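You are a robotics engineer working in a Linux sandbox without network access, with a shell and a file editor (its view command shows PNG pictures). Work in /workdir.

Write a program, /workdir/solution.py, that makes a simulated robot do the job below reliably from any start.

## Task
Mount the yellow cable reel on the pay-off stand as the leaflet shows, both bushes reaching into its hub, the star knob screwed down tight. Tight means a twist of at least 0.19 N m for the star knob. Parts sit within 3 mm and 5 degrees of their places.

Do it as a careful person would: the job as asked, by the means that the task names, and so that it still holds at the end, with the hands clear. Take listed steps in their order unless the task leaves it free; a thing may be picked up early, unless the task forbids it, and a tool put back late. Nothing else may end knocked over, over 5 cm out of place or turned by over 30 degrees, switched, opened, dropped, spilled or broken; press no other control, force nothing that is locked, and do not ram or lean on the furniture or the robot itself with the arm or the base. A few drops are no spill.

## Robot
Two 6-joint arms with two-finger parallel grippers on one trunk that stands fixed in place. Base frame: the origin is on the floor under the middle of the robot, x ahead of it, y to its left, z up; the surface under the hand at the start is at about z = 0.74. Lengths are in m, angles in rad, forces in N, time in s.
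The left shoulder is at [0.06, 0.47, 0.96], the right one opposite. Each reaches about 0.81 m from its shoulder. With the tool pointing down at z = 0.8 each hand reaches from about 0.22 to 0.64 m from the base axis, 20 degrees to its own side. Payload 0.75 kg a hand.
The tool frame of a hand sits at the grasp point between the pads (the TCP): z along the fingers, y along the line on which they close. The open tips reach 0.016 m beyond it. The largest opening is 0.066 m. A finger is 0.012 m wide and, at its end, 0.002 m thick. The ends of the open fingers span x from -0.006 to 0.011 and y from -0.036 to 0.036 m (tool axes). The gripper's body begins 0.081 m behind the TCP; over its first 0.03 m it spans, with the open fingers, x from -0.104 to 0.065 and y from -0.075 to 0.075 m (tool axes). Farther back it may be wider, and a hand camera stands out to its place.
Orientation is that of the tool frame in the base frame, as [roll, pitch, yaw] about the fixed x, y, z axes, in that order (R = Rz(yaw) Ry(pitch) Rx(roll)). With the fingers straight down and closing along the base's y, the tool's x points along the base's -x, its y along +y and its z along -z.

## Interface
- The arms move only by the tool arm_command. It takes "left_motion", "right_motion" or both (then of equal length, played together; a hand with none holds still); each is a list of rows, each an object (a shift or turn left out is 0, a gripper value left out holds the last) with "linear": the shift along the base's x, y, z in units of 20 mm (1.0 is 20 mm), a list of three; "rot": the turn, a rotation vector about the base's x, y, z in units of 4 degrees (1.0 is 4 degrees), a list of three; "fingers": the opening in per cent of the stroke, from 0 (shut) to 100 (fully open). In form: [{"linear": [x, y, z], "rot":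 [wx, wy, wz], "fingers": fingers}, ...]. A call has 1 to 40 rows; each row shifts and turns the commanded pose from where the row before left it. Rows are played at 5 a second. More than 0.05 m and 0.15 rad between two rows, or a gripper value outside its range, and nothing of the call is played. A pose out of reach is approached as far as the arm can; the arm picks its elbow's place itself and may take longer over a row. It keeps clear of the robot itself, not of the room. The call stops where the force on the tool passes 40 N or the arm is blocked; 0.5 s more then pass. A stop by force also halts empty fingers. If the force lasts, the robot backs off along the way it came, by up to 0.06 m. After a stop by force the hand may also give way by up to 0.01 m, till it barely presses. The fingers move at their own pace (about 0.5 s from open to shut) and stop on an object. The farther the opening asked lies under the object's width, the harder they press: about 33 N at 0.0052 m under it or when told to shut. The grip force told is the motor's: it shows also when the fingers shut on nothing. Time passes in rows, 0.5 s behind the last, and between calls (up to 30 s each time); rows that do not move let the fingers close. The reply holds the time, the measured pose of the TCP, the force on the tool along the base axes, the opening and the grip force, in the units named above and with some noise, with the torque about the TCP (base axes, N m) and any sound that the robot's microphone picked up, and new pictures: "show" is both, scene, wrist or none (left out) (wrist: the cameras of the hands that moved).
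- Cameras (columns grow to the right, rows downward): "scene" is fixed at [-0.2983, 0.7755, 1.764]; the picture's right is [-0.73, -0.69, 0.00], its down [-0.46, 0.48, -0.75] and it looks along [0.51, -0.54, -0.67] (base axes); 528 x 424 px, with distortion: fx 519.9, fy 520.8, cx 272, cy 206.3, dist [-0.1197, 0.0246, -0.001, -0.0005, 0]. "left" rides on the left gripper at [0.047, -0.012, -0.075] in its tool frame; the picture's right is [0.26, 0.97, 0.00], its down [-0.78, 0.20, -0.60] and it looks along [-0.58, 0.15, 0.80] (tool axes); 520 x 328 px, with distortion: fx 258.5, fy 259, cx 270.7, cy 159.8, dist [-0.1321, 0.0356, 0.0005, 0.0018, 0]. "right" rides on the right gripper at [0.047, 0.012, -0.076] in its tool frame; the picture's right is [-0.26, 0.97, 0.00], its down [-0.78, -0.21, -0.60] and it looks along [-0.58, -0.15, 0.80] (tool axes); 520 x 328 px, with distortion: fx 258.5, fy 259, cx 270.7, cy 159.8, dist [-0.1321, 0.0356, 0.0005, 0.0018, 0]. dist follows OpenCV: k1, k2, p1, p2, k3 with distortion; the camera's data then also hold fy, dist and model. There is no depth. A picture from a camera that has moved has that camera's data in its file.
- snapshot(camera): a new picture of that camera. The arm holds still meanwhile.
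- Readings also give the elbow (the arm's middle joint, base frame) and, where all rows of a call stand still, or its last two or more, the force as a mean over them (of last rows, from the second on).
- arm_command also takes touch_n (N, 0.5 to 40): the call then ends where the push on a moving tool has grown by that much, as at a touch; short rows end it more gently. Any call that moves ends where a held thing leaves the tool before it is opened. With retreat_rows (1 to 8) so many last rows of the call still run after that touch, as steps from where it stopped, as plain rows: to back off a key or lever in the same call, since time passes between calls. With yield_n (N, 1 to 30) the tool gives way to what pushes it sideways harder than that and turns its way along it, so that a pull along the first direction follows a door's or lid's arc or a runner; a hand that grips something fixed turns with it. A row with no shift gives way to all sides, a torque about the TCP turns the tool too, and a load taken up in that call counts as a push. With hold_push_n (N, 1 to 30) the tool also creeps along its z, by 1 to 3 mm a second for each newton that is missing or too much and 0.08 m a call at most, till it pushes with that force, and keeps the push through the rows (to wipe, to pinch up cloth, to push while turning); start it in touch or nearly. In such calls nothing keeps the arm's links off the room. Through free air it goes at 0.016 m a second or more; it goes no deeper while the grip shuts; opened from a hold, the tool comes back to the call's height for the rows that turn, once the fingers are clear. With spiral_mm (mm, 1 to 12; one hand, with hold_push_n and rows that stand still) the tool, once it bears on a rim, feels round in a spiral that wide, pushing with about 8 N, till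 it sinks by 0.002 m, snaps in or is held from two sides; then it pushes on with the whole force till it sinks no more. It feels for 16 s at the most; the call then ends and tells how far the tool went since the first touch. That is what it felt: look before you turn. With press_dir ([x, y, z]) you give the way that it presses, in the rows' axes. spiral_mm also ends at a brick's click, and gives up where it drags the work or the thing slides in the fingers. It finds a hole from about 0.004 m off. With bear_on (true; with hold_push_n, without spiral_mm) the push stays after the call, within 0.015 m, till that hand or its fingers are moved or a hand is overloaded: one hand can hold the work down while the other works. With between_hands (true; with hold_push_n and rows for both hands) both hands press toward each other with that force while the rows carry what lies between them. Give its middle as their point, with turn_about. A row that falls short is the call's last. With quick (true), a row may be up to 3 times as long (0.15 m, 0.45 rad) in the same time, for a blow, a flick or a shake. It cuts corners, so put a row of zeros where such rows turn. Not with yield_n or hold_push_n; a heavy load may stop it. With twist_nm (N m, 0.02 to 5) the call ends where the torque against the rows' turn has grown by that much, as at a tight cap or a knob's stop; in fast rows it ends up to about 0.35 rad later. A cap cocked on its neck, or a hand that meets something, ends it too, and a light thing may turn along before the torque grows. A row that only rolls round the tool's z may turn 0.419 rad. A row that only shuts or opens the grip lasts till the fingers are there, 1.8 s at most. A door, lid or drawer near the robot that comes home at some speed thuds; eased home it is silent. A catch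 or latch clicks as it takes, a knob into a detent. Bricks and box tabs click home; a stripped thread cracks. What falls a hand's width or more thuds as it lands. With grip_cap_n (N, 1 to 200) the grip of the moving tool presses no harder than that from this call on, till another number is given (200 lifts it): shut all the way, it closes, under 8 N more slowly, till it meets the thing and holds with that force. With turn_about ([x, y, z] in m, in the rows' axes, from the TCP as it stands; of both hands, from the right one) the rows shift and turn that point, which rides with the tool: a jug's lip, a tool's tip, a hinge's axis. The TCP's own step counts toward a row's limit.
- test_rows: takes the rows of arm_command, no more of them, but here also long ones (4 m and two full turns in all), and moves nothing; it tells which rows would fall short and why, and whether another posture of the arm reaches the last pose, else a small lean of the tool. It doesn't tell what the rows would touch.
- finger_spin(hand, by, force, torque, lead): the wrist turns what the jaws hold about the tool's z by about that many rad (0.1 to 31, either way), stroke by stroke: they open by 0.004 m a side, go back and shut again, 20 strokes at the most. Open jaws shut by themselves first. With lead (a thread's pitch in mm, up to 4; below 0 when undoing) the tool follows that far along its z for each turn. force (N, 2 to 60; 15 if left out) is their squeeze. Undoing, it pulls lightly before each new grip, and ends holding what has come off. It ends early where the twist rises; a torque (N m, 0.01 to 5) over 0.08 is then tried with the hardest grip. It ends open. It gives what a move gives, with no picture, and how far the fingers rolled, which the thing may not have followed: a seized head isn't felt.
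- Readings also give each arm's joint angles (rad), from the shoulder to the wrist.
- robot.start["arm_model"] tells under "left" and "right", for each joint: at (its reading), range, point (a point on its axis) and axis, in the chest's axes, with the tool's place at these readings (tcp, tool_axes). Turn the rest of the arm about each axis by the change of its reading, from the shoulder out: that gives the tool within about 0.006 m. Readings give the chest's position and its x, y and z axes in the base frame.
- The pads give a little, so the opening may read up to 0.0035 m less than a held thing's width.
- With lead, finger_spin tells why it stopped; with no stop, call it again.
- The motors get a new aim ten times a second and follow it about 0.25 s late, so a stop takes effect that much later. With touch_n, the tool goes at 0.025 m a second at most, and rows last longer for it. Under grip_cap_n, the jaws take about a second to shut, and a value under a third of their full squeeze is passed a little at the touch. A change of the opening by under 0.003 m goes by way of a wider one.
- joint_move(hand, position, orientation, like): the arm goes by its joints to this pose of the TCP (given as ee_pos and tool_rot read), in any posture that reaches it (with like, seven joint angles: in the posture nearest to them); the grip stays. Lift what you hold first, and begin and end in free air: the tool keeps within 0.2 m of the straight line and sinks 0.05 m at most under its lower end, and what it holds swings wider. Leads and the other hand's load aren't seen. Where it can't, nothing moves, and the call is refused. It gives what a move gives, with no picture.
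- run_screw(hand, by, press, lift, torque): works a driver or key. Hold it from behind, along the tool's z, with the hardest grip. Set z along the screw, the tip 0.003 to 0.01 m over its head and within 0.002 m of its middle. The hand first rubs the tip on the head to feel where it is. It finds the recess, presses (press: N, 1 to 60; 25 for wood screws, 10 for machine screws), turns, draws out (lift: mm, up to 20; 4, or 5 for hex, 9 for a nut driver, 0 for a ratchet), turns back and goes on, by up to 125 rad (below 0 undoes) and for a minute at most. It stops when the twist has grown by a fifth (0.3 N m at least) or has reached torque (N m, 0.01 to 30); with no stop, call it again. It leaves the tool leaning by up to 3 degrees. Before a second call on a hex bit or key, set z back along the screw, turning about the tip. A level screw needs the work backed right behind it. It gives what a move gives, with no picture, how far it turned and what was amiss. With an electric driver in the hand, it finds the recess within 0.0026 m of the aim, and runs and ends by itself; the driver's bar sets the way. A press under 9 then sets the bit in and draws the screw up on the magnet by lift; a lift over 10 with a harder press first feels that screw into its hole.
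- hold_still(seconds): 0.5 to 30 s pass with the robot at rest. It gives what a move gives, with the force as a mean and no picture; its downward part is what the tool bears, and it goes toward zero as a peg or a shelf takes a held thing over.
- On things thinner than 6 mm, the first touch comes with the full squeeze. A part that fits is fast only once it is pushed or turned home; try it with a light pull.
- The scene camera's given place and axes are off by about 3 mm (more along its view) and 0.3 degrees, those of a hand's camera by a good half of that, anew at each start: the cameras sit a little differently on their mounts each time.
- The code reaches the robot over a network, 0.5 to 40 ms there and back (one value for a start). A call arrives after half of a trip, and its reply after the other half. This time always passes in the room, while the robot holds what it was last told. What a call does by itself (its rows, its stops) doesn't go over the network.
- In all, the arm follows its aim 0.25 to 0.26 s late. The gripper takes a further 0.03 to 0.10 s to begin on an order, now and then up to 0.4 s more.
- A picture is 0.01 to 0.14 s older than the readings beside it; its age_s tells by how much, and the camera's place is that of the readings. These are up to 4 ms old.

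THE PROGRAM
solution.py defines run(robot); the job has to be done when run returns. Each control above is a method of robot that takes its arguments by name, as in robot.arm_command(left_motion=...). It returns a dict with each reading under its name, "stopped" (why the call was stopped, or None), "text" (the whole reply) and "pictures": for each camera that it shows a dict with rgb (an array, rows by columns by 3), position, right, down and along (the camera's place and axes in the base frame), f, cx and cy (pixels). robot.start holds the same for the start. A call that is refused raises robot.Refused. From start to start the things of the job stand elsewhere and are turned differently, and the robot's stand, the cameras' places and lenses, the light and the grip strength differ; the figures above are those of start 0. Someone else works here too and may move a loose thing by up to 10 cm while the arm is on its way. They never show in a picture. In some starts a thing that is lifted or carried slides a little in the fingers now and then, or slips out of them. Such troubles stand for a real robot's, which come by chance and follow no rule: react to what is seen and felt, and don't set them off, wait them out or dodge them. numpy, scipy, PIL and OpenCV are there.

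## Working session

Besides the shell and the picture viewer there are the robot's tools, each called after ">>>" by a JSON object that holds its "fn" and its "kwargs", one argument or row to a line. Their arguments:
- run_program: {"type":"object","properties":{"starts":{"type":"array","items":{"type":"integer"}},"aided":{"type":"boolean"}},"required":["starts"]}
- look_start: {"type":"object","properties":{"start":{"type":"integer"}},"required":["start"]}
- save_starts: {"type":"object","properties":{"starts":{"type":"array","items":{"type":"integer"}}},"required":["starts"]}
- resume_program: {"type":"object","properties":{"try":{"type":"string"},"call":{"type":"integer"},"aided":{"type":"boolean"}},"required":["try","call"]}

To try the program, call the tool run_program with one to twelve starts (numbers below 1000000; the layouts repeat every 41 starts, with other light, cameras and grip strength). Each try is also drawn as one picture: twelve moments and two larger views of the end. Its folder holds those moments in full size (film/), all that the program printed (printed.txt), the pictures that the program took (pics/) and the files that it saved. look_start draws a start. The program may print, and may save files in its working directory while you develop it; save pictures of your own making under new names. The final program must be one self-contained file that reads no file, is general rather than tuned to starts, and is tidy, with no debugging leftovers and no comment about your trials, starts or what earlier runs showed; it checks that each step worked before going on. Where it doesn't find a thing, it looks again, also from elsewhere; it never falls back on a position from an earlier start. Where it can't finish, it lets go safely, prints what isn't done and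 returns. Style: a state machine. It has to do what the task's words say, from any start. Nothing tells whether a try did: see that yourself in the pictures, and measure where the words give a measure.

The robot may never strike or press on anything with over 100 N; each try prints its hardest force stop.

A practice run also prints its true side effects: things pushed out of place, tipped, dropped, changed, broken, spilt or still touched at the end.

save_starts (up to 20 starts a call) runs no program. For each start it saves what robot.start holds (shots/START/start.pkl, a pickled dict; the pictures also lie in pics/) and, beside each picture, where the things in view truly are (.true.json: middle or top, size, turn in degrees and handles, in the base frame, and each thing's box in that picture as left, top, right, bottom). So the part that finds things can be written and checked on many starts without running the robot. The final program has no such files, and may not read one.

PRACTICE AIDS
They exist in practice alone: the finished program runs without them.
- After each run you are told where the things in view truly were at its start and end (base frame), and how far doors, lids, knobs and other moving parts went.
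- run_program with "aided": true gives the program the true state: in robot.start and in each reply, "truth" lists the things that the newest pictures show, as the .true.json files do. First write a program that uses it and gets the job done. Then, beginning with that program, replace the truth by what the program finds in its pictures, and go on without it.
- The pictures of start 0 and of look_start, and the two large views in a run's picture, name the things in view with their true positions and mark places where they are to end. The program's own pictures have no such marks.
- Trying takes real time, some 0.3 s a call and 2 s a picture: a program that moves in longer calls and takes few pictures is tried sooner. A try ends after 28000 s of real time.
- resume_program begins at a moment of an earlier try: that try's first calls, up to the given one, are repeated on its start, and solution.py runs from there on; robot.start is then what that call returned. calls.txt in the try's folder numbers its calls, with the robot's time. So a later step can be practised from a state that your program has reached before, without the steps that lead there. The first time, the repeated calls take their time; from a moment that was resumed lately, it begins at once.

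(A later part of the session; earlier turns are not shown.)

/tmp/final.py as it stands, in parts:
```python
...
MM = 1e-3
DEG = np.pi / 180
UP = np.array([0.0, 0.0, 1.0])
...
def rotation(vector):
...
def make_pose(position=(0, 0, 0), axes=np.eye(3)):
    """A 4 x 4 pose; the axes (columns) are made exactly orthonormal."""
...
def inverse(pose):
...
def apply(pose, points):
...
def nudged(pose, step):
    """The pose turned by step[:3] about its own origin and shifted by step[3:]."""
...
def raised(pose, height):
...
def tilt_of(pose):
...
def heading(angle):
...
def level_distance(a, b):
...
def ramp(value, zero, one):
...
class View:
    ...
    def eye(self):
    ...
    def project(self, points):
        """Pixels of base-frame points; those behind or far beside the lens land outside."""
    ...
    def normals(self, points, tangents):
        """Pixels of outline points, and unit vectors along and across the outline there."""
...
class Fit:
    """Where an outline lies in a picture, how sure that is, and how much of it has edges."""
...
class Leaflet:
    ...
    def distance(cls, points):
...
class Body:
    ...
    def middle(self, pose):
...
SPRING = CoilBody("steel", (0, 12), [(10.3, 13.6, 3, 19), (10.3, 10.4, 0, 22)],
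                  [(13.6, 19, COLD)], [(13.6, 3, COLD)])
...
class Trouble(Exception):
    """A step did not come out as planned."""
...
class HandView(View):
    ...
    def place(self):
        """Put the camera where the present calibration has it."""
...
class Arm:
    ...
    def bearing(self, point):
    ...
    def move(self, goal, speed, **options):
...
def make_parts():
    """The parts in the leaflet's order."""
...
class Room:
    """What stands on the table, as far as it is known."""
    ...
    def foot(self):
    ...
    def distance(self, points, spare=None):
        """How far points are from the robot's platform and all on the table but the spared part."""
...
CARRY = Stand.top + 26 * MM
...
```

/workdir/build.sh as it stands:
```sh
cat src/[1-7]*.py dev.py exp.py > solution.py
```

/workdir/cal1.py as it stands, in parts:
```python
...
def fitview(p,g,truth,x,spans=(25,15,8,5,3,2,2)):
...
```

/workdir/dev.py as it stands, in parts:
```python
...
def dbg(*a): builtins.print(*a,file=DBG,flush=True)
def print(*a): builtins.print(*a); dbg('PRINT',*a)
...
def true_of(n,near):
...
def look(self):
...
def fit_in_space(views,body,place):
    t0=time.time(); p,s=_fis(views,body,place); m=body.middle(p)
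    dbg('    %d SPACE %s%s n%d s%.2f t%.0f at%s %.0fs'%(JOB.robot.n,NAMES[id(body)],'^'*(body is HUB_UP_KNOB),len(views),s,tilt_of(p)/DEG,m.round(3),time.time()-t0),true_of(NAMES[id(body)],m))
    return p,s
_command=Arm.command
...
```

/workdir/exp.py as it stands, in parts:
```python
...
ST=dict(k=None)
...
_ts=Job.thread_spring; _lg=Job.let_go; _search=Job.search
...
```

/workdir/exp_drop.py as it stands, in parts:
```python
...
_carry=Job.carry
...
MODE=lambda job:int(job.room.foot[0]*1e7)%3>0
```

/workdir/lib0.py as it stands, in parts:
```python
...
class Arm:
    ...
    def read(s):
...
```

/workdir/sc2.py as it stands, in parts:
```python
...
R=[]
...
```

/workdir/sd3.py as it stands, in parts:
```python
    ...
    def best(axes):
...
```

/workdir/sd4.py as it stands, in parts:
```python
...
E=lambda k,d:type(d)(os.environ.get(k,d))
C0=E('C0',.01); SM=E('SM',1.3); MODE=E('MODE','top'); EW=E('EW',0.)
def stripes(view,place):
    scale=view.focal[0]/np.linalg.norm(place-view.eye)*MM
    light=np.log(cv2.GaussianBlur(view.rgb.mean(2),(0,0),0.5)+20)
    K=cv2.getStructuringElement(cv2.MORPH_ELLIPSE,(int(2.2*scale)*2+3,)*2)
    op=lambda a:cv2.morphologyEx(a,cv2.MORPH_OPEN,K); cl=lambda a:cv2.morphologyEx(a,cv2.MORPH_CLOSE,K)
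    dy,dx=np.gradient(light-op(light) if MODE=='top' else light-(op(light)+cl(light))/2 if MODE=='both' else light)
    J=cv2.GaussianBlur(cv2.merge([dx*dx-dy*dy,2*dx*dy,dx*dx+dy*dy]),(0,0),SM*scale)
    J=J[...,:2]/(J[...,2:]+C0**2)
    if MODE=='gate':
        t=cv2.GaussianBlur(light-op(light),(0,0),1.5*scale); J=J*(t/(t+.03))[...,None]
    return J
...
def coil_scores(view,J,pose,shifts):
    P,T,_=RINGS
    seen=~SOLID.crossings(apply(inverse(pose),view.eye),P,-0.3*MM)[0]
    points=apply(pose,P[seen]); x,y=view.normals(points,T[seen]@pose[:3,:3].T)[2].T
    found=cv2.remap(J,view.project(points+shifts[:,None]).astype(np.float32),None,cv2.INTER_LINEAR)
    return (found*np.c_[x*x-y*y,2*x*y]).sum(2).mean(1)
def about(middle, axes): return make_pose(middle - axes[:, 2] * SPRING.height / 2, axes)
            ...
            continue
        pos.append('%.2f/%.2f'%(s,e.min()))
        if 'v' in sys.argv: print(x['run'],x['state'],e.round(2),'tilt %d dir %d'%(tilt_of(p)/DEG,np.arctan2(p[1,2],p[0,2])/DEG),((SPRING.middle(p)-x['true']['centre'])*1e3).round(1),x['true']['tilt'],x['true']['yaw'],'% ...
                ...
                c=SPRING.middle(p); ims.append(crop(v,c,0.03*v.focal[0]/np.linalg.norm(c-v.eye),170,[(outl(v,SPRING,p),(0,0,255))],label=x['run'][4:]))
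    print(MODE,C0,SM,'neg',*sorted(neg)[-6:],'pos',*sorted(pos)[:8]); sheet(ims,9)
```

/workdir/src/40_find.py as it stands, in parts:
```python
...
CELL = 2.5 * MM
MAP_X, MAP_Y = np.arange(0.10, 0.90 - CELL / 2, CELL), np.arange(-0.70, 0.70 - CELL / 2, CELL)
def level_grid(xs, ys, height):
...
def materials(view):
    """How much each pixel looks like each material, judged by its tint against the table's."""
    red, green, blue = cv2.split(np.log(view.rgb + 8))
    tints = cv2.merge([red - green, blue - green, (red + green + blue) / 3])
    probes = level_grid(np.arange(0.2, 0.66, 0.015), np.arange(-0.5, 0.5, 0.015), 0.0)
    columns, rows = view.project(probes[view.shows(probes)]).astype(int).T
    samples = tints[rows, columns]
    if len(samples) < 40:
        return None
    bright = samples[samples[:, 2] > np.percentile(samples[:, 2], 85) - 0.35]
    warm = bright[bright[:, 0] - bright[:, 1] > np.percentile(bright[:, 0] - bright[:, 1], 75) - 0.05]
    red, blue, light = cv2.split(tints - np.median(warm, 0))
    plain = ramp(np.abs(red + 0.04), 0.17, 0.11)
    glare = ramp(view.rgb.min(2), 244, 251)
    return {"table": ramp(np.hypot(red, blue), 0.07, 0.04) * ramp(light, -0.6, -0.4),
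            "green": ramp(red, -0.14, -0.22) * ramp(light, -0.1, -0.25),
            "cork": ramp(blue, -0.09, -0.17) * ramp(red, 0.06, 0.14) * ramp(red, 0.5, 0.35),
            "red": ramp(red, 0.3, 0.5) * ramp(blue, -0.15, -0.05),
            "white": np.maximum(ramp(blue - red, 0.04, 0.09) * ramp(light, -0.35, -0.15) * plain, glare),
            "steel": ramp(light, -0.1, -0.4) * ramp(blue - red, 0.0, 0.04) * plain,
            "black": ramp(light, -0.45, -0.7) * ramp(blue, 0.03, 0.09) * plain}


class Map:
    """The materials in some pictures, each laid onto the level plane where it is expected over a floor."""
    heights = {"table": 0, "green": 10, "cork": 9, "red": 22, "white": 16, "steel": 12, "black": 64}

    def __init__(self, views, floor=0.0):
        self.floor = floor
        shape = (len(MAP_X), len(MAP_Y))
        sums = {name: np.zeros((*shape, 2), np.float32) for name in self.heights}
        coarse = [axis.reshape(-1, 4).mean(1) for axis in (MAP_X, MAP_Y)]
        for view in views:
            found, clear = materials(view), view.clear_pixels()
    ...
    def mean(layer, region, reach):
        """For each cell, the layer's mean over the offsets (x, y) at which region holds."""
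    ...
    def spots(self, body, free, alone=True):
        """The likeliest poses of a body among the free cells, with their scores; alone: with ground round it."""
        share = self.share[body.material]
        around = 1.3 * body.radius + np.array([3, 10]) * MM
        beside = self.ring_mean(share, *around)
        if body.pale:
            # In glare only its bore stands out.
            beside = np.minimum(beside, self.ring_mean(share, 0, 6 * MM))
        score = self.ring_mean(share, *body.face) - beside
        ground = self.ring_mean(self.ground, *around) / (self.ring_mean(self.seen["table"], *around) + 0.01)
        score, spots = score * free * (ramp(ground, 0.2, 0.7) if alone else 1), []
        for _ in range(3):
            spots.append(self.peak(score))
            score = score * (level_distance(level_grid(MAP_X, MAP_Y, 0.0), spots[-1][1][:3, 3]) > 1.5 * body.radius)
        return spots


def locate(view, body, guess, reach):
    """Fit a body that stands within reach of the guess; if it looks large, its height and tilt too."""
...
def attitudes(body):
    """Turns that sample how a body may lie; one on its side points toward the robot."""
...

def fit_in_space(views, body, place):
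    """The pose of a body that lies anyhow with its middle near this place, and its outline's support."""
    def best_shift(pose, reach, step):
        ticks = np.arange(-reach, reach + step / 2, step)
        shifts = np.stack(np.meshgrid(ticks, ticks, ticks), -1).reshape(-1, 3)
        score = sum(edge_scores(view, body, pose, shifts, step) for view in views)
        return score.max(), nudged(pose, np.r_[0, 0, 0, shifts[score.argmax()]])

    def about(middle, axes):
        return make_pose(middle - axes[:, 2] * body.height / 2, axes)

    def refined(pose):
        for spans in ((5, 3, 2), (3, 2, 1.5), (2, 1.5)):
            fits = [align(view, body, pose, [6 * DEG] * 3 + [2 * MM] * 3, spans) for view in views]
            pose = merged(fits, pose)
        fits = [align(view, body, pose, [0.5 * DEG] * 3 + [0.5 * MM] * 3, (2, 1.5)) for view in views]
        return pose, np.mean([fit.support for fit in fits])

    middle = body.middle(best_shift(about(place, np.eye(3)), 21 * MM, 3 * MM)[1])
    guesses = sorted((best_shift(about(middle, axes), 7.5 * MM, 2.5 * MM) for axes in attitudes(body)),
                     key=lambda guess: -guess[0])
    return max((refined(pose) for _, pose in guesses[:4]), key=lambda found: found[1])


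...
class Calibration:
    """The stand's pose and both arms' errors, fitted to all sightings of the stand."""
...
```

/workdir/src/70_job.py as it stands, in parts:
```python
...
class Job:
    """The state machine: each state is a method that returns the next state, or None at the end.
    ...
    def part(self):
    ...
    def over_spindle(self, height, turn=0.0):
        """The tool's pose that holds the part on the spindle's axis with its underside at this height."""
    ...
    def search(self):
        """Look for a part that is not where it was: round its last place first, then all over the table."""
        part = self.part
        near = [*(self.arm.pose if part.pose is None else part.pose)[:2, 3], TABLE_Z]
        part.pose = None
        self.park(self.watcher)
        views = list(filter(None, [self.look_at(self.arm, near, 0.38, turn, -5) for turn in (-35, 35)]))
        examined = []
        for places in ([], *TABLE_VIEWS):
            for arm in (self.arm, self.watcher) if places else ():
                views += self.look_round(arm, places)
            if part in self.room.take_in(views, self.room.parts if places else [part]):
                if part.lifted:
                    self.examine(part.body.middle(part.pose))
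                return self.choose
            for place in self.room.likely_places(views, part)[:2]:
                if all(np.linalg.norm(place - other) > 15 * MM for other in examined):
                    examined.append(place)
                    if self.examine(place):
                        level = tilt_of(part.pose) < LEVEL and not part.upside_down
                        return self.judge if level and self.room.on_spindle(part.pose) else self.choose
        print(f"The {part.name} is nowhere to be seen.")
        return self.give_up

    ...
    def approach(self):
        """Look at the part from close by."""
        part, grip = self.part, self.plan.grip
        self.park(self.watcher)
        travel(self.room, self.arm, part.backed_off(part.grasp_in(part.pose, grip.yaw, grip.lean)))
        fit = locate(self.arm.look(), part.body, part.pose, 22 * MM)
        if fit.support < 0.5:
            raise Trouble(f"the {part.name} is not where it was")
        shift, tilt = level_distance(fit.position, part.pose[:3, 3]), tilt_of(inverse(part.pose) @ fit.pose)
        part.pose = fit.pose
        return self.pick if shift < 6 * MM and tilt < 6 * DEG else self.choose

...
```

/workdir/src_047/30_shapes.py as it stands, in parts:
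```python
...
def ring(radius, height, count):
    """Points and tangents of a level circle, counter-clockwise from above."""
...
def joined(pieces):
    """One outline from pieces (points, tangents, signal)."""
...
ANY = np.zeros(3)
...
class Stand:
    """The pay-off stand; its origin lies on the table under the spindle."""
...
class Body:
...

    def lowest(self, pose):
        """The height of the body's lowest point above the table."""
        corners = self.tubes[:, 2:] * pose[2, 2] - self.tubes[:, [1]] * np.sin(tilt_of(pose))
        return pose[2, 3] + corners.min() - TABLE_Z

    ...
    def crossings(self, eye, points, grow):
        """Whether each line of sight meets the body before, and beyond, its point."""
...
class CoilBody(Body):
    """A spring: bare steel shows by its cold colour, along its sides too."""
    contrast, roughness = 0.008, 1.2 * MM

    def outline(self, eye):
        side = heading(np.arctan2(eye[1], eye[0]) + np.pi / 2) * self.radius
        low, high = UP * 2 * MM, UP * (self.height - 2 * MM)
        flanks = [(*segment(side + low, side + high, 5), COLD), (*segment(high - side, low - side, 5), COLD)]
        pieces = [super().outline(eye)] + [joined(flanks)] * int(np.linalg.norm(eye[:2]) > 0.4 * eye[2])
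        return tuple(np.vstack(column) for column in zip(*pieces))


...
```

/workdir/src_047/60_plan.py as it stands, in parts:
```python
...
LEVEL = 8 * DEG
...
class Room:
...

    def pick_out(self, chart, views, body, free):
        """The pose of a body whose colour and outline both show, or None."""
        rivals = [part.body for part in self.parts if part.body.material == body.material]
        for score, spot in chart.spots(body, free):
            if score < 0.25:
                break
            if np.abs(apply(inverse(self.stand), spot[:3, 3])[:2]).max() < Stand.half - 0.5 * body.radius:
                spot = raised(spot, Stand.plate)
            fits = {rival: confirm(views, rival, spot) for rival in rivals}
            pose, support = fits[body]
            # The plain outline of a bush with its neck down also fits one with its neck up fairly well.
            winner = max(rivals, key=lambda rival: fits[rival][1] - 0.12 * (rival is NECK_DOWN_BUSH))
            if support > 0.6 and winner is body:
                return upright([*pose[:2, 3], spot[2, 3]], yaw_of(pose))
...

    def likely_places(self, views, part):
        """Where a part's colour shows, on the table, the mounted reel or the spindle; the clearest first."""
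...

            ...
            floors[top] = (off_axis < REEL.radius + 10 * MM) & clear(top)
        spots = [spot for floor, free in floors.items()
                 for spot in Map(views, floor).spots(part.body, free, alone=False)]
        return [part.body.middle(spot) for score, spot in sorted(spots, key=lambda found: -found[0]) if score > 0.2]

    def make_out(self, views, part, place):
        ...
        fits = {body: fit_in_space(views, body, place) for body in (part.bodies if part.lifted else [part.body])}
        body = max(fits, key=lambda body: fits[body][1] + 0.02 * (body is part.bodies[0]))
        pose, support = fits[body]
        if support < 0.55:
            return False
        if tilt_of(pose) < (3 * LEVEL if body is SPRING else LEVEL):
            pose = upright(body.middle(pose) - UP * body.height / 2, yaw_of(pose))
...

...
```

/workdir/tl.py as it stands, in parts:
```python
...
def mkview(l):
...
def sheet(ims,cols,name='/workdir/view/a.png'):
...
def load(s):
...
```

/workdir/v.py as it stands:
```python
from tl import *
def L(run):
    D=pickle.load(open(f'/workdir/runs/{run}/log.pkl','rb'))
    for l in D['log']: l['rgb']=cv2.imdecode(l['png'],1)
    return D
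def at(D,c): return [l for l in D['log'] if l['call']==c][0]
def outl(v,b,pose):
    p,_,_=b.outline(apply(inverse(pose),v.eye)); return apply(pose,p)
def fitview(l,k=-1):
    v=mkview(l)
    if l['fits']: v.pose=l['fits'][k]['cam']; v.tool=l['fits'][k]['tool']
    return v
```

View /workdir/view/a.png

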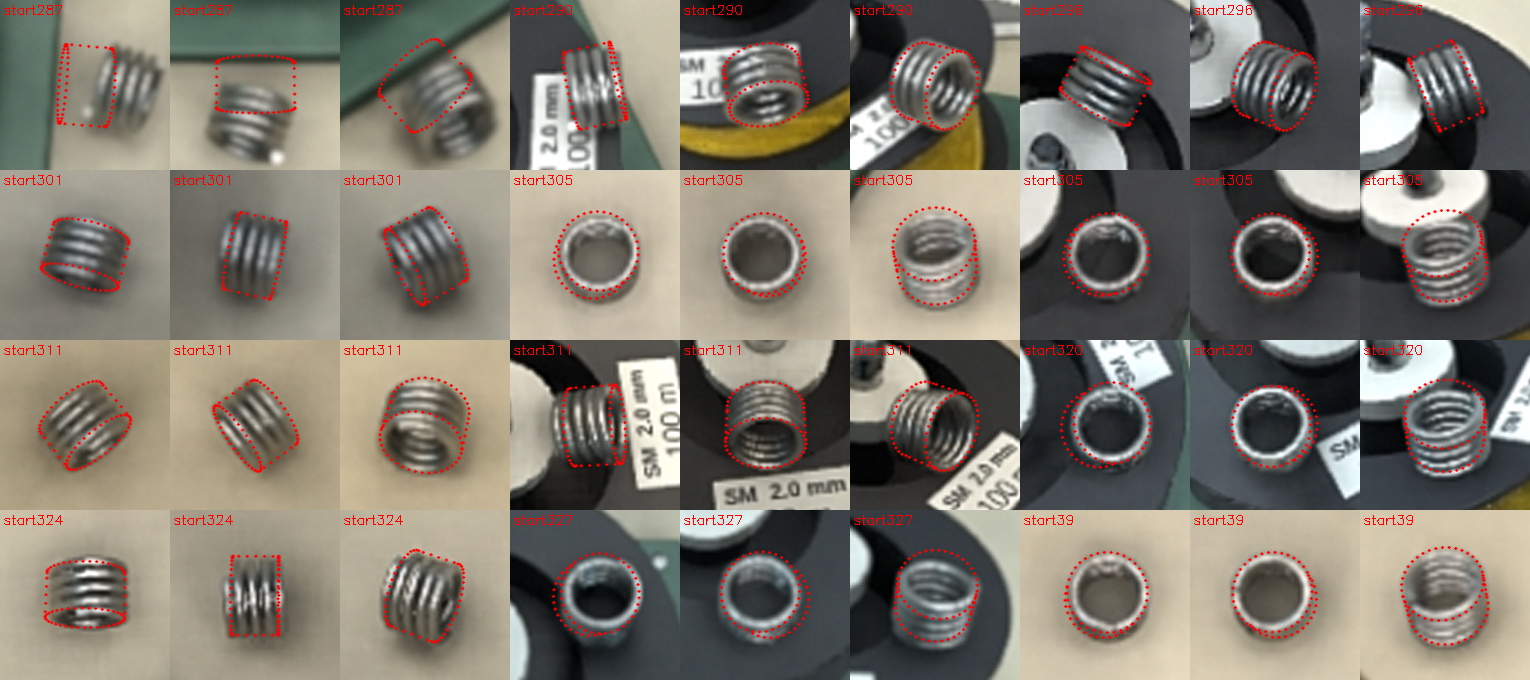

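```bash
cd /workdir; export MALLOC_TRIM_THRESHOLD_=1000000000 MALLOC_MMAP_THRESHOLD_=1000000000 OMP_NUM_THREADS=1 OPENBLAS_NUM_THREADS=1
python - <<'E'
s=open('sd4.py').read()
s=s.replace("return (found*np.c_[x*x-y*y,2*x*y]).sum(2).mean(1)","a=(found*np.c_[x*x-y*y,2*x*y]).sum(2); return eval(EX)")
s=s.replace("def stripes","EX=E('EX','a.mean(1)')\ndef stripes")
s=s.replace("pos.append('%.2f/%.2f'%(s,e.min()))","pos.append('%.2f/%.2f'%(s,e.min())+'!'*bool(np.linalg.norm(SPRING.middle(p)-x['true']['centre'])>.014))").replace("sorted(neg)","sorted(neg,key=lambda s:float(s.split('/')[0]))").replace("print(MODE,","print(EX,MODE,")
open('sd4.py','w').write(s)
E
for ex in 'a.mean(1)-a.std(1)' 'np.minimum(a/.25,1).mean(1)'; do for m in both top; do (EX=$ex MODE=$m C0=.015 SM=2.0 python sd4.py &  EX=$ex MODE=$m C0=.015 SM=1.3 python sd4.py; wait); done; done
```

```text
a.mean(1)-a.std(1) both 0.015 1.3 neg -0.00/-0.00 -0.00/-0.00 -0.00/-0.00 -0.00/-0.00 0.05/-0.04 0.06/-0.01 pos -0.00/-0.00! 0.02/-0.05 0.07/-0.06 0.09/-0.01 0.10/0.01 0.10/0.06 0.10/0.06 0.11/0.04
a.mean(1)-a.std(1) both 0.015 2.0 neg 0.02/-0.05 0.02/-0.13 0.03/-0.17 0.03/-0.13 0.06/-0.02 0.10/-0.01 pos 0.05/0.03 0.06/0.05 0.12/0.05 0.12/0.09 0.13/0.10 0.14/-0.10 0.14/0.12 0.15/0.09
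a.mean(1)-a.std(1) top 0.015 1.3 neg -0.00/-0.00 -0.00/-0.00 -0.00/-0.00 -0.00/-0.00 -0.00/-0.01 0.04/-0.04 pos -0.00/-0.00! -0.00/-0.00! -0.00/-0.00! -0.00/-0.05 0.02/-0.01 0.02/-0.03 0.05/-0.01 0.06/0.03
a.mean(1)-a.std(1) top 0.015 2.0 neg -0.00/-0.00 0.01/-0.11 0.03/-0.06 0.06/-0.12 0.06/-0.10 0.08/-0.03 pos -0.00/-0.00! 0.04/-0.10! 0.07/0.03 0.07/0.04 0.07/0.05 0.09/0.02 0.12/0.09 0.14/0.03
np.minimum(a/.25,1).mean(1) both 0.015 1.3 neg 0.53/0.49 0.55/0.30 0.55/0.28 0.59/0.33 0.60/0.37 0.66/0.51 pos 0.61/0.50 0.62/0.50 0.68/0.54 0.69/0.67 0.70/0.55 0.70/0.61 0.70/0.65 0.72/0.69
np.minimum(a/.25,1).mean(1) both 0.015 2.0 neg 0.60/0.27 0.61/0.56 0.62/0.26 0.62/0.39 0.65/0.41 0.67/0.44 pos 0.68/0.61 0.68/0.65 0.73/0.63 0.74/0.66 0.76/0.54 0.76/0.69 0.76/0.72 0.76/0.72
np.minimum(a/.25,1).mean(1) top 0.015 1.3 neg 0.45/0.08 0.47/0.27 0.49/0.04 0.50/0.26 0.54/0.34 0.59/0.36 pos 0.51/0.22! 0.51/0.33 0.58/0.49 0.59/0.54 0.62/0.53 0.62/0.55 0.67/0.57 0.69/0.63
np.minimum(a/.25,1).mean(1) top 0.015 2.0 neg 0.53/0.33 0.54/0.17 0.56/0.31 0.56/0.03 0.64/0.47 0.67/0.45 pos 0.59/0.51 0.62/0.52 0.69/0.64 0.69/0.67 0.70/0.64 0.73/0.63 0.75/0.72 0.78/0.75
```

```bash
cd /workdir; export MALLOC_TRIM_THRESHOLD_=1000000000 MALLOC_MMAP_THRESHOLD_=1000000000 OMP_NUM_THREADS=1 OPENBLAS_NUM_THREADS=1
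(EX='np.minimum(a/.45,1).mean(1)' MODE=both C0=.015 SM=2.0 python sd4.py &  EX='np.tanh(2.5*a).mean(1)' MODE=both C0=.015 SM=2.0 python sd4.py; wait)
cat > sd5.py <<'E'
from v import *
import tl
ims=[]
_m=tl.materials
def mk(a,b):
    def m(view):
        f=_m(view)
        if f is None or a is None: return f
        g=np.log(view.rgb+8).mean(2); light=g-np.median(g[f['table']>.8]); f['steel']=f['steel']*ramp(light,a,b); return f
    return m
for s in (287,290,296,301,305,311,320,324,327):
    D=L(f'050_start{s}'); ks=sorted(k for k in D['check'] if k[1]=='search')
    for k in ks:
        c=D['check'][k]
        if sum(bool(m) for _,m in c['parts'])!=4: continue
        Ls=[l for l in D['log'] if l['call']>k[0]][:2]; V=[mkview(l) for l in Ls]
        t=[t for l in Ls for t in l['truth'] if 'spring' in t['name']]
        if not t: print(s,'not in view'); continue
        t=np.array(t[0]['centre'])
        room=Room(Calibration([]),make_parts()); room.calibration.stand=c['stand']; room.leaflet=c['leaflet']; room.table_top=np.unpackbits(c['top']).reshape(len(MAP_X),-1)>0
        for p,(q,m) in zip(room.parts,c['parts']): p.pose,p.mounted=q,m
        P=room.parts[4]; P.pose=None; fl=0. if t[2]<.8 else .105
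        free=room.distance(level_grid(MAP_X, MAP_Y, fl + 15 * MM), P) > 3 * MM
        free&=room.table_top if fl==0 else level_distance(level_grid(MAP_X, MAP_Y, 0.0), room.foot)<.092
        print(s,t,end=' | ')
        for a,b in ((None,None),(-1.1,-.8),(-.9,-.6)):
            tl.materials=mk(a,b); M=Map(V,fl)
            print(*['%.2f%s'%(sc,'*'*bool(level_distance(p[:3,3],t)<.022)) for sc,p in M.spots(SPRING,free,False)],end=' | ')
            i,j=int((t[0]-.1)/CELL),int((t[1]+.7)/CELL); im=np.pad(M.share['steel'],40)[i:i+80,j:j+80]
            ims.append(cv2.resize(np.dstack([im*255]*3).astype(np.uint8),(160,160)))
        print()
sheet(ims,9)
E
python sd5.py
```

```text
np.tanh(2.5*a).mean(1) both 0.015 2.0 neg 0.48/0.32 0.49/0.16 0.51/0.26 0.53/0.32 0.54/0.40 0.56/0.47 pos 0.54/0.47! 0.57/0.56 0.63/0.60 0.64/0.56 0.65/0.62 0.66/0.57 0.66/0.64 0.69/0.63
np.minimum(a/.45,1).mean(1) both 0.015 2.0 neg 0.52/0.36 0.53/0.33 0.55/0.27 0.57/0.35 0.58/0.41 0.62/0.52 pos 0.60/0.58 0.61/0.59 0.67/0.64 0.69/0.60 0.70/0.68 0.71/0.70 0.72/0.62 0.74/0.70
287 [0.272 0.136 0.753] | 0.62* 0.61 0.57 | 0.60* 0.49 0.49 | 0.52 0.52* 0.49 | 
290 [ 0.529 -0.152  0.858] | 0.45 0.44 0.39 | 0.52* 0.44 0.40 | 0.46* 0.39 0.22 | 
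296 [0.383 0.087 0.855] | 0.57 0.54 0.51 | 0.61 0.57 0.53 | 0.40 0.33 0.32* | 
301 [ 0.24  -0.109  0.753] | 0.64 0.58 0.57 | 0.62 0.56 0.52 | 0.56 0.46 0.42 | 
305 [ 0.397 -0.227  0.751] | 0.69* 0.68 0.65 | 0.65 0.63 0.58* | 0.65 0.63 0.56 | 
305 [ 0.458 -0.115  0.856] | 0.50 0.48 0.45 | 0.47 0.44 0.40 | 0.28 0.22* 0.14 | 
305 [ 0.458 -0.115  0.856] | 0.00 0.00 0.00 | 0.00 0.00 0.00 | 0.00 0.00 0.00 | 
311 [ 0.492 -0.212  0.753] | 0.60 0.59 0.56 | 0.59 0.56 0.54 | 0.59 0.56 0.53 | 
311 [0.36  0.02  0.855] | 0.71 0.51 0.44 | 0.63 0.47 0.47 | 0.30* 0.25 0.23 | 
320 [ 0.372 -0.13   0.856] | 0.50 0.46 0.45 | 0.50 0.45 0.45 | 0.24 0.19 0.18 | 
324 [ 0.279 -0.405  0.753] | 0.63* 0.61 0.57 | 0.61 0.55 0.51 | 0.55 0.49 0.43 | 
327 [0.346 0.002 0.856] | 0.58 0.54 0.51 | 0.57 0.56 0.50 | 0.29 0.28 0.24* | 
```

View /workdir/view/a.png

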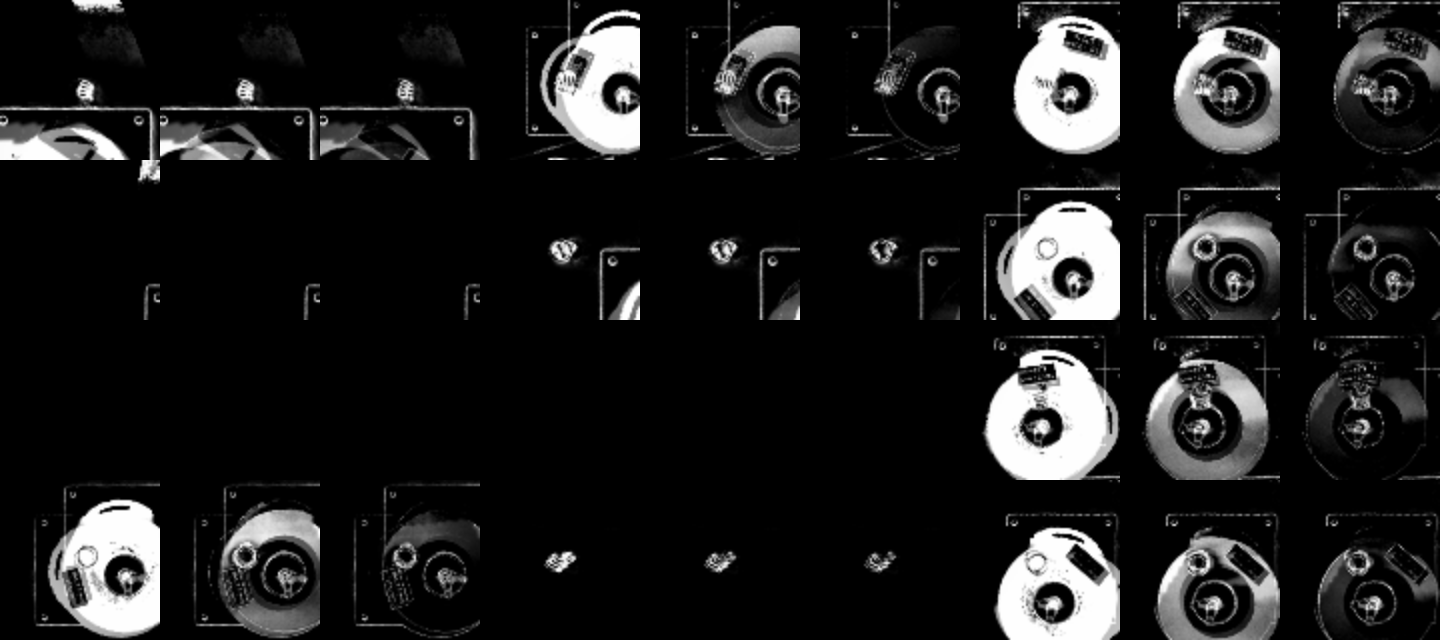

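```bash
cd /workdir; export MALLOC_TRIM_THRESHOLD_=1000000000 MALLOC_MMAP_THRESHOLD_=1000000000 OMP_NUM_THREADS=1 OPENBLAS_NUM_THREADS=1
python - <<'E'
s=open('sd5.py').read()
a=s.index("        if f is None or a is None"); b=s.index("    return m\n")
s=s[:a]+'''        if f is None: return f
        g=np.log(view.rgb+8).mean(2); K=np.ones((5,5),np.uint8); g=cv2.GaussianBlur(g,(0,0),.5)
        top=cv2.morphologyEx(g,cv2.MORPH_TOPHAT,K)
        if a==0: w=f['steel']*ramp(cv2.dilate(top,K),.08,.25)
        if a==1: w=f['steel']*ramp(cv2.dilate(top*f['steel'],K),.05,.2)
        if a==2: w=f['steel']*ramp(cv2.blur(top,(5,5)),.02,.07)
        f['steel']=w.astype(np.float32); return f
'''+s[b:]
s=s.replace("((None,None),(-1.1,-.8),(-.9,-.6))","((0,0),(1,0),(2,0))")
s=s.replace("Ls=[l for l in D['log'] if l['call']>k[0]][:2];","Ls=[l for l in D['log'] if l['call']>k[0]][:14 if s==301 or s==311 and k==ks[-2] else 2];")
open('sd5.py','w').write(s)
E
python sd5.py
```

```text
287 [0.272 0.136 0.753] | 0.64* 0.52 0.19 | 0.62* 0.50 0.17 | 0.57* 0.49 0.18 | 
290 [ 0.529 -0.152  0.858] | 0.67* 0.23 0.22 | 0.69* 0.29 0.19 | 0.64* 0.20* 0.20 | 
296 [0.383 0.087 0.855] | 0.73* 0.30 0.18 | 0.72* 0.32 0.24 | 0.75* 0.22 0.18 | 
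301 [ 0.24  -0.109  0.753] | 0.52* 0.44 0.41 | 0.46 0.44 0.39* | 0.46 0.46* 0.40 | 
305 [ 0.397 -0.227  0.751] | 0.73 0.46* 0.29 | 0.75 0.45* 0.25 | 0.54 0.39* 0.24 | 
305 [ 0.458 -0.115  0.856] | 0.61* 0.18 0.16 | 0.61* 0.17 0.16* | 0.59* 0.16 0.13 | 
305 [ 0.458 -0.115  0.856] | 0.00 0.00 0.00 | 0.00 0.00 0.00 | 0.00 0.00 0.00 | 
311 [ 0.492 -0.212  0.753] | 0.58* 0.39 0.38 | 0.54* 0.41 0.40 | 0.56* 0.40 0.37 | 
311 [0.36  0.02  0.855] | 0.61* 0.19 0.19 | 0.60* 0.28 0.26 | 0.59* 0.21 0.18 | 
320 [ 0.372 -0.13   0.856] | 0.51* 0.24 0.18 | 0.52* 0.29 0.20 | 0.46* 0.17 0.14 | 
324 [ 0.279 -0.405  0.753] | 0.63* 0.62 0.37 | 0.69 0.62* 0.41 | 0.65 0.63* 0.31 | 
327 [0.346 0.002 0.856] | 0.53* 0.19 0.17 | 0.53* 0.20 0.16* | 0.45* 0.16 0.16 | 
```

View /workdir/view/a.png

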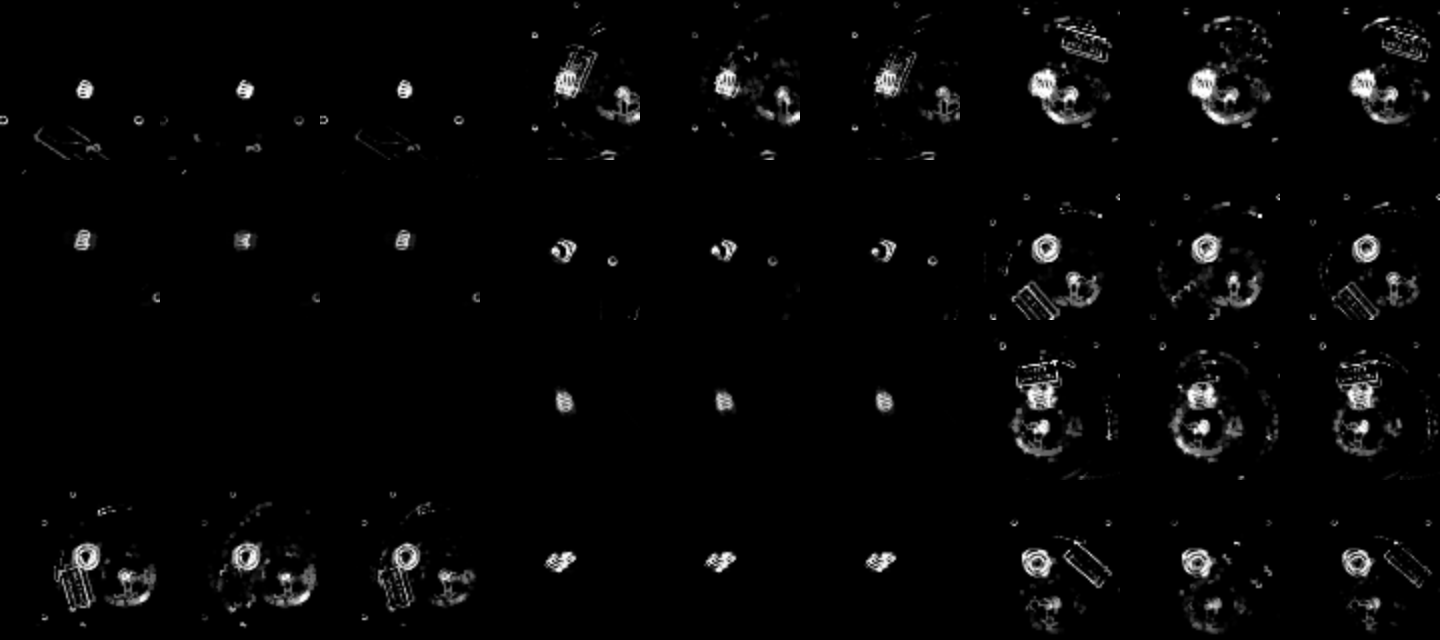

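```bash
cd /workdir; export MALLOC_TRIM_THRESHOLD_=1000000000 MALLOC_MMAP_THRESHOLD_=1000000000 OMP_NUM_THREADS=1 OPENBLAS_NUM_THREADS=1
cp -r src src_051pre
cat > /tmp/e.py <<'E'
import sys; sys.path.insert(0,'/workdir'); from ed import sub
sub('30_shapes.py','''    """A spring: bare steel shows by its cold colour, along its sides too."""
    contrast, roughness = 0.008, 1.2 * MM
''','''    """A spring. Upright on the table its outline shows by the steel's cold colour; elsewhere only its coils do."""
    contrast, roughness = 0.008, 1.2 * MM

    def coils(self, eye):
        """Points and tangents of the coils that are in sight, outside, inside and at the ends."""
        circles = [*product([13.4], range(3, 20, 4)), *product([10.5], (5, 11, 17)), *product([12.1], (1, 21))]
        points, tangents, _ = joined([(*ring(radius * MM, height * MM, 24), ANY) for radius, height in circles])
        seen = ~self.crossings(eye, points, -0.3 * MM)[0]
        return points[seen], tangents[seen]
''')
sub('40_find.py','''    return {"table": ramp(np.hypot''','''    steel = ramp(light, -0.1, -0.4) * ramp(blue - red, 0.0, 0.04) * plain
    glints = cv2.morphologyEx(cv2.GaussianBlur(light, (0, 0), 0.5), cv2.MORPH_TOPHAT, np.ones((5, 5)))
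    return {"table": ramp(np.hypot''',
'''            "steel": ramp(light, -0.1, -0.4) * ramp(blue - red, 0.0, 0.04) * plain,
''','''            "steel": steel,
            "wire": steel * ramp(cv2.dilate(glints, np.ones((5, 5))), 0.08, 0.25),
''','"steel": 12, "black"','"steel": 12, "wire": 12, "black"',
'''        share = self.share[body.material]
''','''        share = self.share["wire" if body is SPRING and not alone else body.material]
''',
'''def fit_in_space(views, body, place):
    """The pose of a body that lies anyhow with its middle near this place, and its outline's support."""''',
'''def stripes(view, place):
    """For each pixel, the doubled direction across lines as fine as the spring's wire; its length is their clarity."""
    scale = view.focal[0] * MM / np.linalg.norm(place - view.eye)
    light = np.log(cv2.GaussianBlur(view.rgb.mean(2), (0, 0), 0.5) + 20)
    kernel = cv2.getStructuringElement(cv2.MORPH_ELLIPSE, (2 * int(2.2 * scale) + 3,) * 2)
    coarse = sum(cv2.morphologyEx(light, kind, kernel) for kind in (cv2.MORPH_OPEN, cv2.MORPH_CLOSE)) / 2
    y, x = np.gradient(light - coarse)
    tensor = cv2.GaussianBlur(cv2.merge([x * x - y * y, 2 * x * y, x * x + y * y]), (0, 0), 2 * scale)
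    return tensor[..., :2] / (tensor[..., 2:] + 0.015 ** 2)


def fit_coils(views, place, turns):
    """Fit the spring by the stripes of its coils, in one of these turns, with its middle near and level with place."""
    maps = [stripes(view, place) for view in views]

    def scores(view, seen, pose, shifts):
        points, tangents = SPRING.coils(apply(inverse(pose), view.eye))
        x, y = view.normals(apply(pose, points), tangents @ pose[:3, :3].T)[2].T
        pixels = view.project(apply(pose, points) + shifts[:, None]).astype(np.float32)
        match = (cv2.remap(seen, pixels, None, cv2.INTER_LINEAR) * np.c_[x * x - y * y, 2 * x * y]).sum(2)
        return np.minimum(2 * match, 0.9).mean(1)

    def best_shift(pose, reach, step):
        ticks = np.arange(-reach, reach + step / 2, step)
        shifts = np.stack(np.meshgrid(ticks, ticks, [0.0]), -1).reshape(-1, 3)
        score = np.mean([scores(view, seen, pose, shifts) for view, seen in zip(views, maps)], 0)
        return Fit(nudged(pose, np.r_[0, 0, 0, shifts[score.argmax()]]), support=score.max())

    rough = [best_shift(SPRING.about(place, axes), 21 * MM, 3 * MM) for axes in turns]
    return best_shift(max(rough, key=lambda fit: fit.support).pose, 3 * MM, 0.5 * MM)


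def fit_in_space(views, body, place):
    """Fit a body that lies anyhow with its middle near this place."""''',
'''    def about(middle, axes):
        return make_pose(middle - axes[:, 2] * body.height / 2, axes)

''','',
'''        return pose, np.mean([fit.support for fit in fits])

    middle = body.middle(best_shift(about(place, np.eye(3)), 21 * MM, 3 * MM)[1])
    guesses = sorted((best_shift(about(middle, axes),''','''        return Fit(pose, support=np.mean([fit.support for fit in fits]))

    if body is SPRING:
        return fit_coils(views, place, attitudes(body))
    middle = body.middle(best_shift(body.about(place, np.eye(3)), 21 * MM, 3 * MM)[1])
    guesses = sorted((best_shift(body.about(middle, axes),''',
'''guesses[:4]), key=lambda found: found[1])''','''guesses[:4]), key=lambda fit: fit.support)''')
sub('30_shapes.py','''    def lowest(self, pose):''','''    def about(self, middle, axes):
        """The pose with these axes that has the body's middle here."""
        return make_pose(middle - axes[:, 2] * self.height / 2, axes)

    def lowest(self, pose):''')
sub('60_plan.py','''            if np.abs(apply(inverse(self.stand), spot[:3, 3])[:2]).max() < Stand.half - 0.5 * body.radius:
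                spot = raised(spot, Stand.plate)
''','''            spot = self.resting(body, spot)
''','''    def pick_out(self''','''    def resting(self, body, pose):
        """The pose, raised onto the stand's plate if it lies within that."""
        x, y, z = apply(inverse(self.stand), pose[:3, 3])
        return raised(pose, max(Stand.plate - z, 0) * (max(abs(x), abs(y)) < Stand.half - 0.5 * body.radius))

    def pick_out(self''',
'''        spots = [spot for floor, free in floors.items()
                 for spot in Map''','''        spots = [(score, self.resting(part.body, spot)) for floor, free in floors.items()
                 for score, spot in Map''',
'''fits[body][1] + 0.02 * (body is part.bodies[0]))
        pose, support = fits[body]
        if support < 0.55:
            return False
        if tilt_of(pose) < (3 * LEVEL''','''fits[body].support + 0.02 * (body is part.bodies[0]))
        if fits[body].support < 0.55:
            return False
        pose = fits[body].pose
        if tilt_of(pose) < (5 * LEVEL''')
sub('70_job.py','''        fit = locate(self.arm.look(), part.body, part.pose, 22 * MM)
        if fit.support < 0.5:
            raise Trouble(f"the {part.name} is not where''','''        if part.body is SPRING and (tilt_of(part.pose) > LEVEL or SPRING.lowest(part.pose) > 6 * MM):
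            fit = fit_coils([self.arm.look()], SPRING.middle(part.pose), [part.pose[:3, :3]])
        else:
            fit = locate(self.arm.look(), part.body, part.pose, 22 * MM)
        if fit.support < 0.5:
            raise Trouble(f"the {part.name} is not where''','likely_places(views, part)[:2]','likely_places(views, part)[:3]')
E
python /tmp/e.py
sed -i 's/p,s=_fis(views,body,place); m=/f=_fis(views,body,place); p,s=f.pose,f.support; m=/; s/^    return p,s$/    return f/' dev.py
cat >> dev.py <<'E'
_fc=fit_coils
def fit_coils(views,place,turns):
    f=_fc(views,place,turns)
    if len(views)==1:
        dbg('    %d COILS s%.2f d%s at%s'%(JOB.robot.n,f.support,((SPRING.middle(f.pose)-place)*1e3).round(1),SPRING.middle(f.pose).round(3)),true_of('spring',place))
        views[0].entry['fits'].append(dict(who='coils',n='spring',guess=f.pose,pose=f.pose,support=f.support,cam=views[0].pose,tool=views[0].tool))
    return f
E
cat > sd6.py <<'E'
from sd1 import *
neg=[]
for x in X:
    c=x['true']['centre']+np.array([.005,-.005,0]) if x['true'] else x['at'].copy()
    c[2]=.751 if c[2]<.8 else .856
    t=time.time(); f=fit_in_space(x['V'],SPRING,c); p=f.pose
    if not x['true']: neg.append(round(float(f.support),2)); continue
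    print(x['run'],x['state'],'s%.2f'%f.support,'tilt %d dir %d'%(tilt_of(p)/DEG,np.arctan2(p[1,2],p[0,2])/DEG),((SPRING.middle(p)-x['true']['centre'])*1e3).round(1),x['true']['tilt'],x['true']['yaw']-90,'%.1fs'%(time.time()-t))
print(sorted(neg))
import sp1
REF=pickle.load(open('spref.pkl','rb')); R=[];neg=[]
def local(v,d):
    s=v.tool[:3,1]; r=np.cross(s,UP); r/=np.linalg.norm(r); return np.array([d@r,d@s])*1e3
for l,(g,old,so,ref,sr) in zip(sp1.AP,REF):
    v=fitview(l); f=fit_coils([v],SPRING.middle(g),[np.eye(3)])
    if sr<.15: neg.append(round(float(f.support),2))
    else: R.append([*local(v,f.position-ref[:3,3]),f.support])
print(np.percentile(R,[0,5,50,95,100],axis=0).round(2),neg)
E
python sd6.py
```

```text
046_start223 search s0.81 tilt 0 dir 0 [11.5  3.5  0. ] 0 32.0 1.2s
050_start287 oracle s0.48 tilt 72 dir 0 [23.5  0.  -2. ] 90 -197.0 1.2s
050_start287 search s0.53 tilt 89 dir 171 [10.5  2.5 -2. ] 90 -197.0 1.1s
050_start290 oracle s0.65 tilt 90 dir -120 [ 1.  4. -2.] 90 -106.0 1.2s
050_start296 oracle s0.68 tilt 72 dir -126 [2. 3. 1.] 68 -98.0 1.2s
050_start301 oracle s0.59 tilt 89 dir 171 [-2.5 -1.  -2. ] 90 -191.0 1.1s
050_start301 search s0.61 tilt 89 dir 171 [-2.5 -1.  -2. ] 90 -191.0 1.3s
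050_start305 oracle s0.80 tilt 18 dir -154 [12.5  2.   0. ] 0 23.0 1.2s
050_start305 search s0.84 tilt 18 dir -154 [12.5  3.5  0. ] 0 23.0 0.8s
050_start305 oracle s0.86 tilt 0 dir 0 [10.5  3.5  0. ] 0 59.0 0.8s
050_start311 oracle s0.66 tilt 90 dir -171 [-1.   2.5 -2. ] 90 9.0 0.8s
050_start311 search s0.66 tilt 90 dir -171 [-1.  3. -2.] 90 9.0 0.8s
050_start311 oracle s0.68 tilt 72 dir 180 [-6.5  1.5  1. ] 119 -1.0 0.8s
050_start320 oracle s0.84 tilt 18 dir -154 [-6.   4.5  0. ] 0 68.0 0.9s
050_start324 oracle s0.62 tilt 90 dir 137 [-2.5 -0.5 -2. ] 90 -221.0 0.9s
050_start324 search s0.64 tilt 90 dir 137 [-2.5 -0.5 -2. ] 90 -221.0 0.8s
050_start327 oracle s0.84 tilt 0 dir 0 [ 3. -8.  0.] 0 -31.0 0.9s
050_start39 oracle s0.82 tilt 18 dir -154 [3.  3.5 0. ] 180 90.0 0.8s
050_start39 search s0.78 tilt 0 dir 0 [3.5 3.  0. ] 180 90.0 0.9s
[0.07, 0.1, 0.12, 0.13, 0.17, 0.22, 0.31, 0.32, 0.33, 0.33, 0.34, 0.34, 0.35, 0.37, 0.37, 0.38, 0.4, 0.41, 0.41, 0.42, 0.42, 0.43, 0.43, 0.45, 0.47, 0.48, 0.48, 0.49, 0.52, 0.58]
[[-3.24 -2.44  0.66]
 [-2.2  -1.9   0.68]
 [-0.34 -0.51  0.81]
 [ 1.89  1.37  0.88]
 [ 3.13  2.55  0.89]] [0.01, 0.11]
```

```bash
cd /workdir; export MALLOC_TRIM_THRESHOLD_=1000000000 MALLOC_MMAP_THRESHOLD_=1000000000 OMP_NUM_THREADS=1 OPENBLAS_NUM_THREADS=1
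cat > /tmp/e.py <<'E'
import sys; sys.path.insert(0,'/workdir'); from ed import sub
sub('40_find.py','np.minimum(2 * match, 0.9)','np.minimum(2.5 * match, 0.9)',
'''    rough = [best_shift(SPRING.about(place, axes), 21 * MM, 3 * MM) for axes in turns]
    return best_shift(max(rough, key=lambda fit: fit.support).pose, 3 * MM, 0.5 * MM)
''','''    def best(middle, turns, reach, step):
        return max((best_shift(SPRING.about(middle, axes), reach, step) for axes in turns), key=lambda fit: fit.support)

    pose = best(place, turns, 21 * MM, 3 * MM).pose
    return best(SPRING.middle(pose), [rotation(UP * yaw * DEG) @ pose[:3, :3] for yaw in (0, 7, -7)], 3 * MM, 0.5 * MM)
''')
E
python /tmp/e.py
cat >> sd6.py <<'E'
R=[]
for l,(g,old,so,ref,sr) in zip(sp1.AP,REF):
    v=fitview(l); f=fit_coils([v],SPRING.middle(g),[np.eye(3)])
    if sr>.15:
        R.append([*local(v,old[:3,3]-f.position),so])
        if abs(R[-1][0])>3.5 or abs(R[-1][1])>3 or so<.6: print(l['run'],l['call'],np.round(R[-1],2),round(f.support,2))
print(np.percentile(R,[0,5,50,95,100],axis=0).round(2))
E
python sd6.py
```

```text
046_start223 search s0.83 tilt 0 dir 0 [11.5  4.   0. ] 0 32.0 1.0s
050_start287 oracle s0.57 tilt 72 dir 162 [ 7.5  3.  -2. ] 90 -197.0 1.0s
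050_start287 search s0.57 tilt 89 dir 171 [11.   2.5 -2. ] 90 -197.0 1.0s
050_start290 oracle s0.72 tilt 90 dir -113 [ 1.5  4.  -2. ] 90 -106.0 0.8s
050_start296 oracle s0.74 tilt 72 dir -119 [3. 4. 1.] 68 -98.0 1.0s
050_start301 oracle s0.62 tilt 89 dir 171 [-2.5 -1.  -2. ] 90 -191.0 1.0s
050_start301 search s0.64 tilt 89 dir 171 [-3. -1. -2.] 90 -191.0 1.0s
050_start305 oracle s0.82 tilt 18 dir -147 [12.5  2.   0. ] 0 23.0 0.9s
050_start305 search s0.86 tilt 18 dir -147 [13.5  4.   0. ] 0 23.0 0.9s
050_start305 oracle s0.88 tilt 0 dir 0 [11.  4.  0.] 0 59.0 0.8s
050_start311 oracle s0.68 tilt 90 dir -171 [-0.5  2.5 -2. ] 90 9.0 0.9s
050_start311 search s0.68 tilt 90 dir -171 [-1.  3. -2.] 90 9.0 0.8s
050_start311 oracle s0.72 tilt 72 dir 173 [-6.  1.  1.] 119 -1.0 0.9s
050_start320 oracle s0.85 tilt 18 dir -147 [-5.  5.  0.] 0 68.0 1.0s
050_start324 oracle s0.64 tilt 90 dir 137 [-2.5 -0.5 -2. ] 90 -221.0 0.8s
050_start324 search s0.66 tilt 90 dir 137 [-2.  -0.5 -2. ] 90 -221.0 0.9s
050_start327 oracle s0.86 tilt 0 dir 0 [ 3. -8.  0.] 0 -31.0 1.0s
050_start39 oracle s0.85 tilt 18 dir -147 [3.  3.5 0. ] 180 90.0 1.0s
050_start39 search s0.81 tilt 18 dir -147 [3. 3. 0.] 180 90.0 1.0s
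[0.08, 0.11, 0.13, 0.14, 0.17, 0.26, 0.31, 0.34, 0.35, 0.36, 0.37, 0.38, 0.39, 0.39, 0.41, 0.42, 0.43, 0.43, 0.43, 0.43, 0.46, 0.47, 0.47, 0.49, 0.5, 0.52, 0.53, 0.54, 0.58, 0.61]
[[-3.73 -2.49  0.69]
 [-2.47 -2.09  0.71]
 [-0.28 -0.75  0.84]
 [ 2.28  1.83  0.89]
 [ 3.66  2.73  0.9 ]] [0.01, 0.13]
035_start15 247 [-0.84 -0.39  0.59] 0.87
035_start15 297 [1.24 1.52 0.55] 0.86
035_start15 327 [0.54 0.48 0.56] 0.88
039_start50 242 [ 3.52 -1.14  0.8 ] 0.74
040_start91 237 [ 4.56 -1.12  0.83] 0.73
040_start91 258 [ 5.36 -0.56  0.84] 0.74
[[-3.2  -1.84  0.55]
 [-2.22 -1.5   0.64]
 [ 0.47  0.28  0.84]
 [ 3.05  1.73  0.94]
 [ 5.36  2.68  0.96]]
```

```bash
cd /workdir; python - <<'E'
s=open('exp_spring.py').read()
s=s[:s.index('_ts=Job')]+'''_ts=Job.thread_spring; _carry=Job.carry
def carry2(self):
    if self.part.body is SPRING and 'rnd' not in ST:
        ST['rnd']=r=random.Random(int(self.room.foot[0]*1e7)); ST['drops']=1; ST['k']=r.randrange(4,12)
    return _carry(self)
Job.carry=carry2
def thread_spring(self):
    if ST['drops']:
        ST['drops']-=1; r=ST['rnd']; back=heading(self.arm.bearing(self.room.foot)+np.pi+r.uniform(-1.5,1.5))*r.choice([.03,.05,.07,.09,.11])
        goal=nudged(self.over_spindle(CARRY),np.r_[0,0,0,back])
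        self.arm.move(self.over_spindle(CARRY),0.1); self.arm.move(goal,0.1); ST['k']=0; self.arm.move(goal,0.1)
    return _ts(self)
Job.thread_spring=thread_spring
'''
open('exp_spring2.py','w').write(s)
E
cat src/[1-7]*.py > /tmp/s.py; python lint.py /tmp/s.py; cp exp_spring2.py exp.py; sh build.sh
```

```text
unused local outline eye
```

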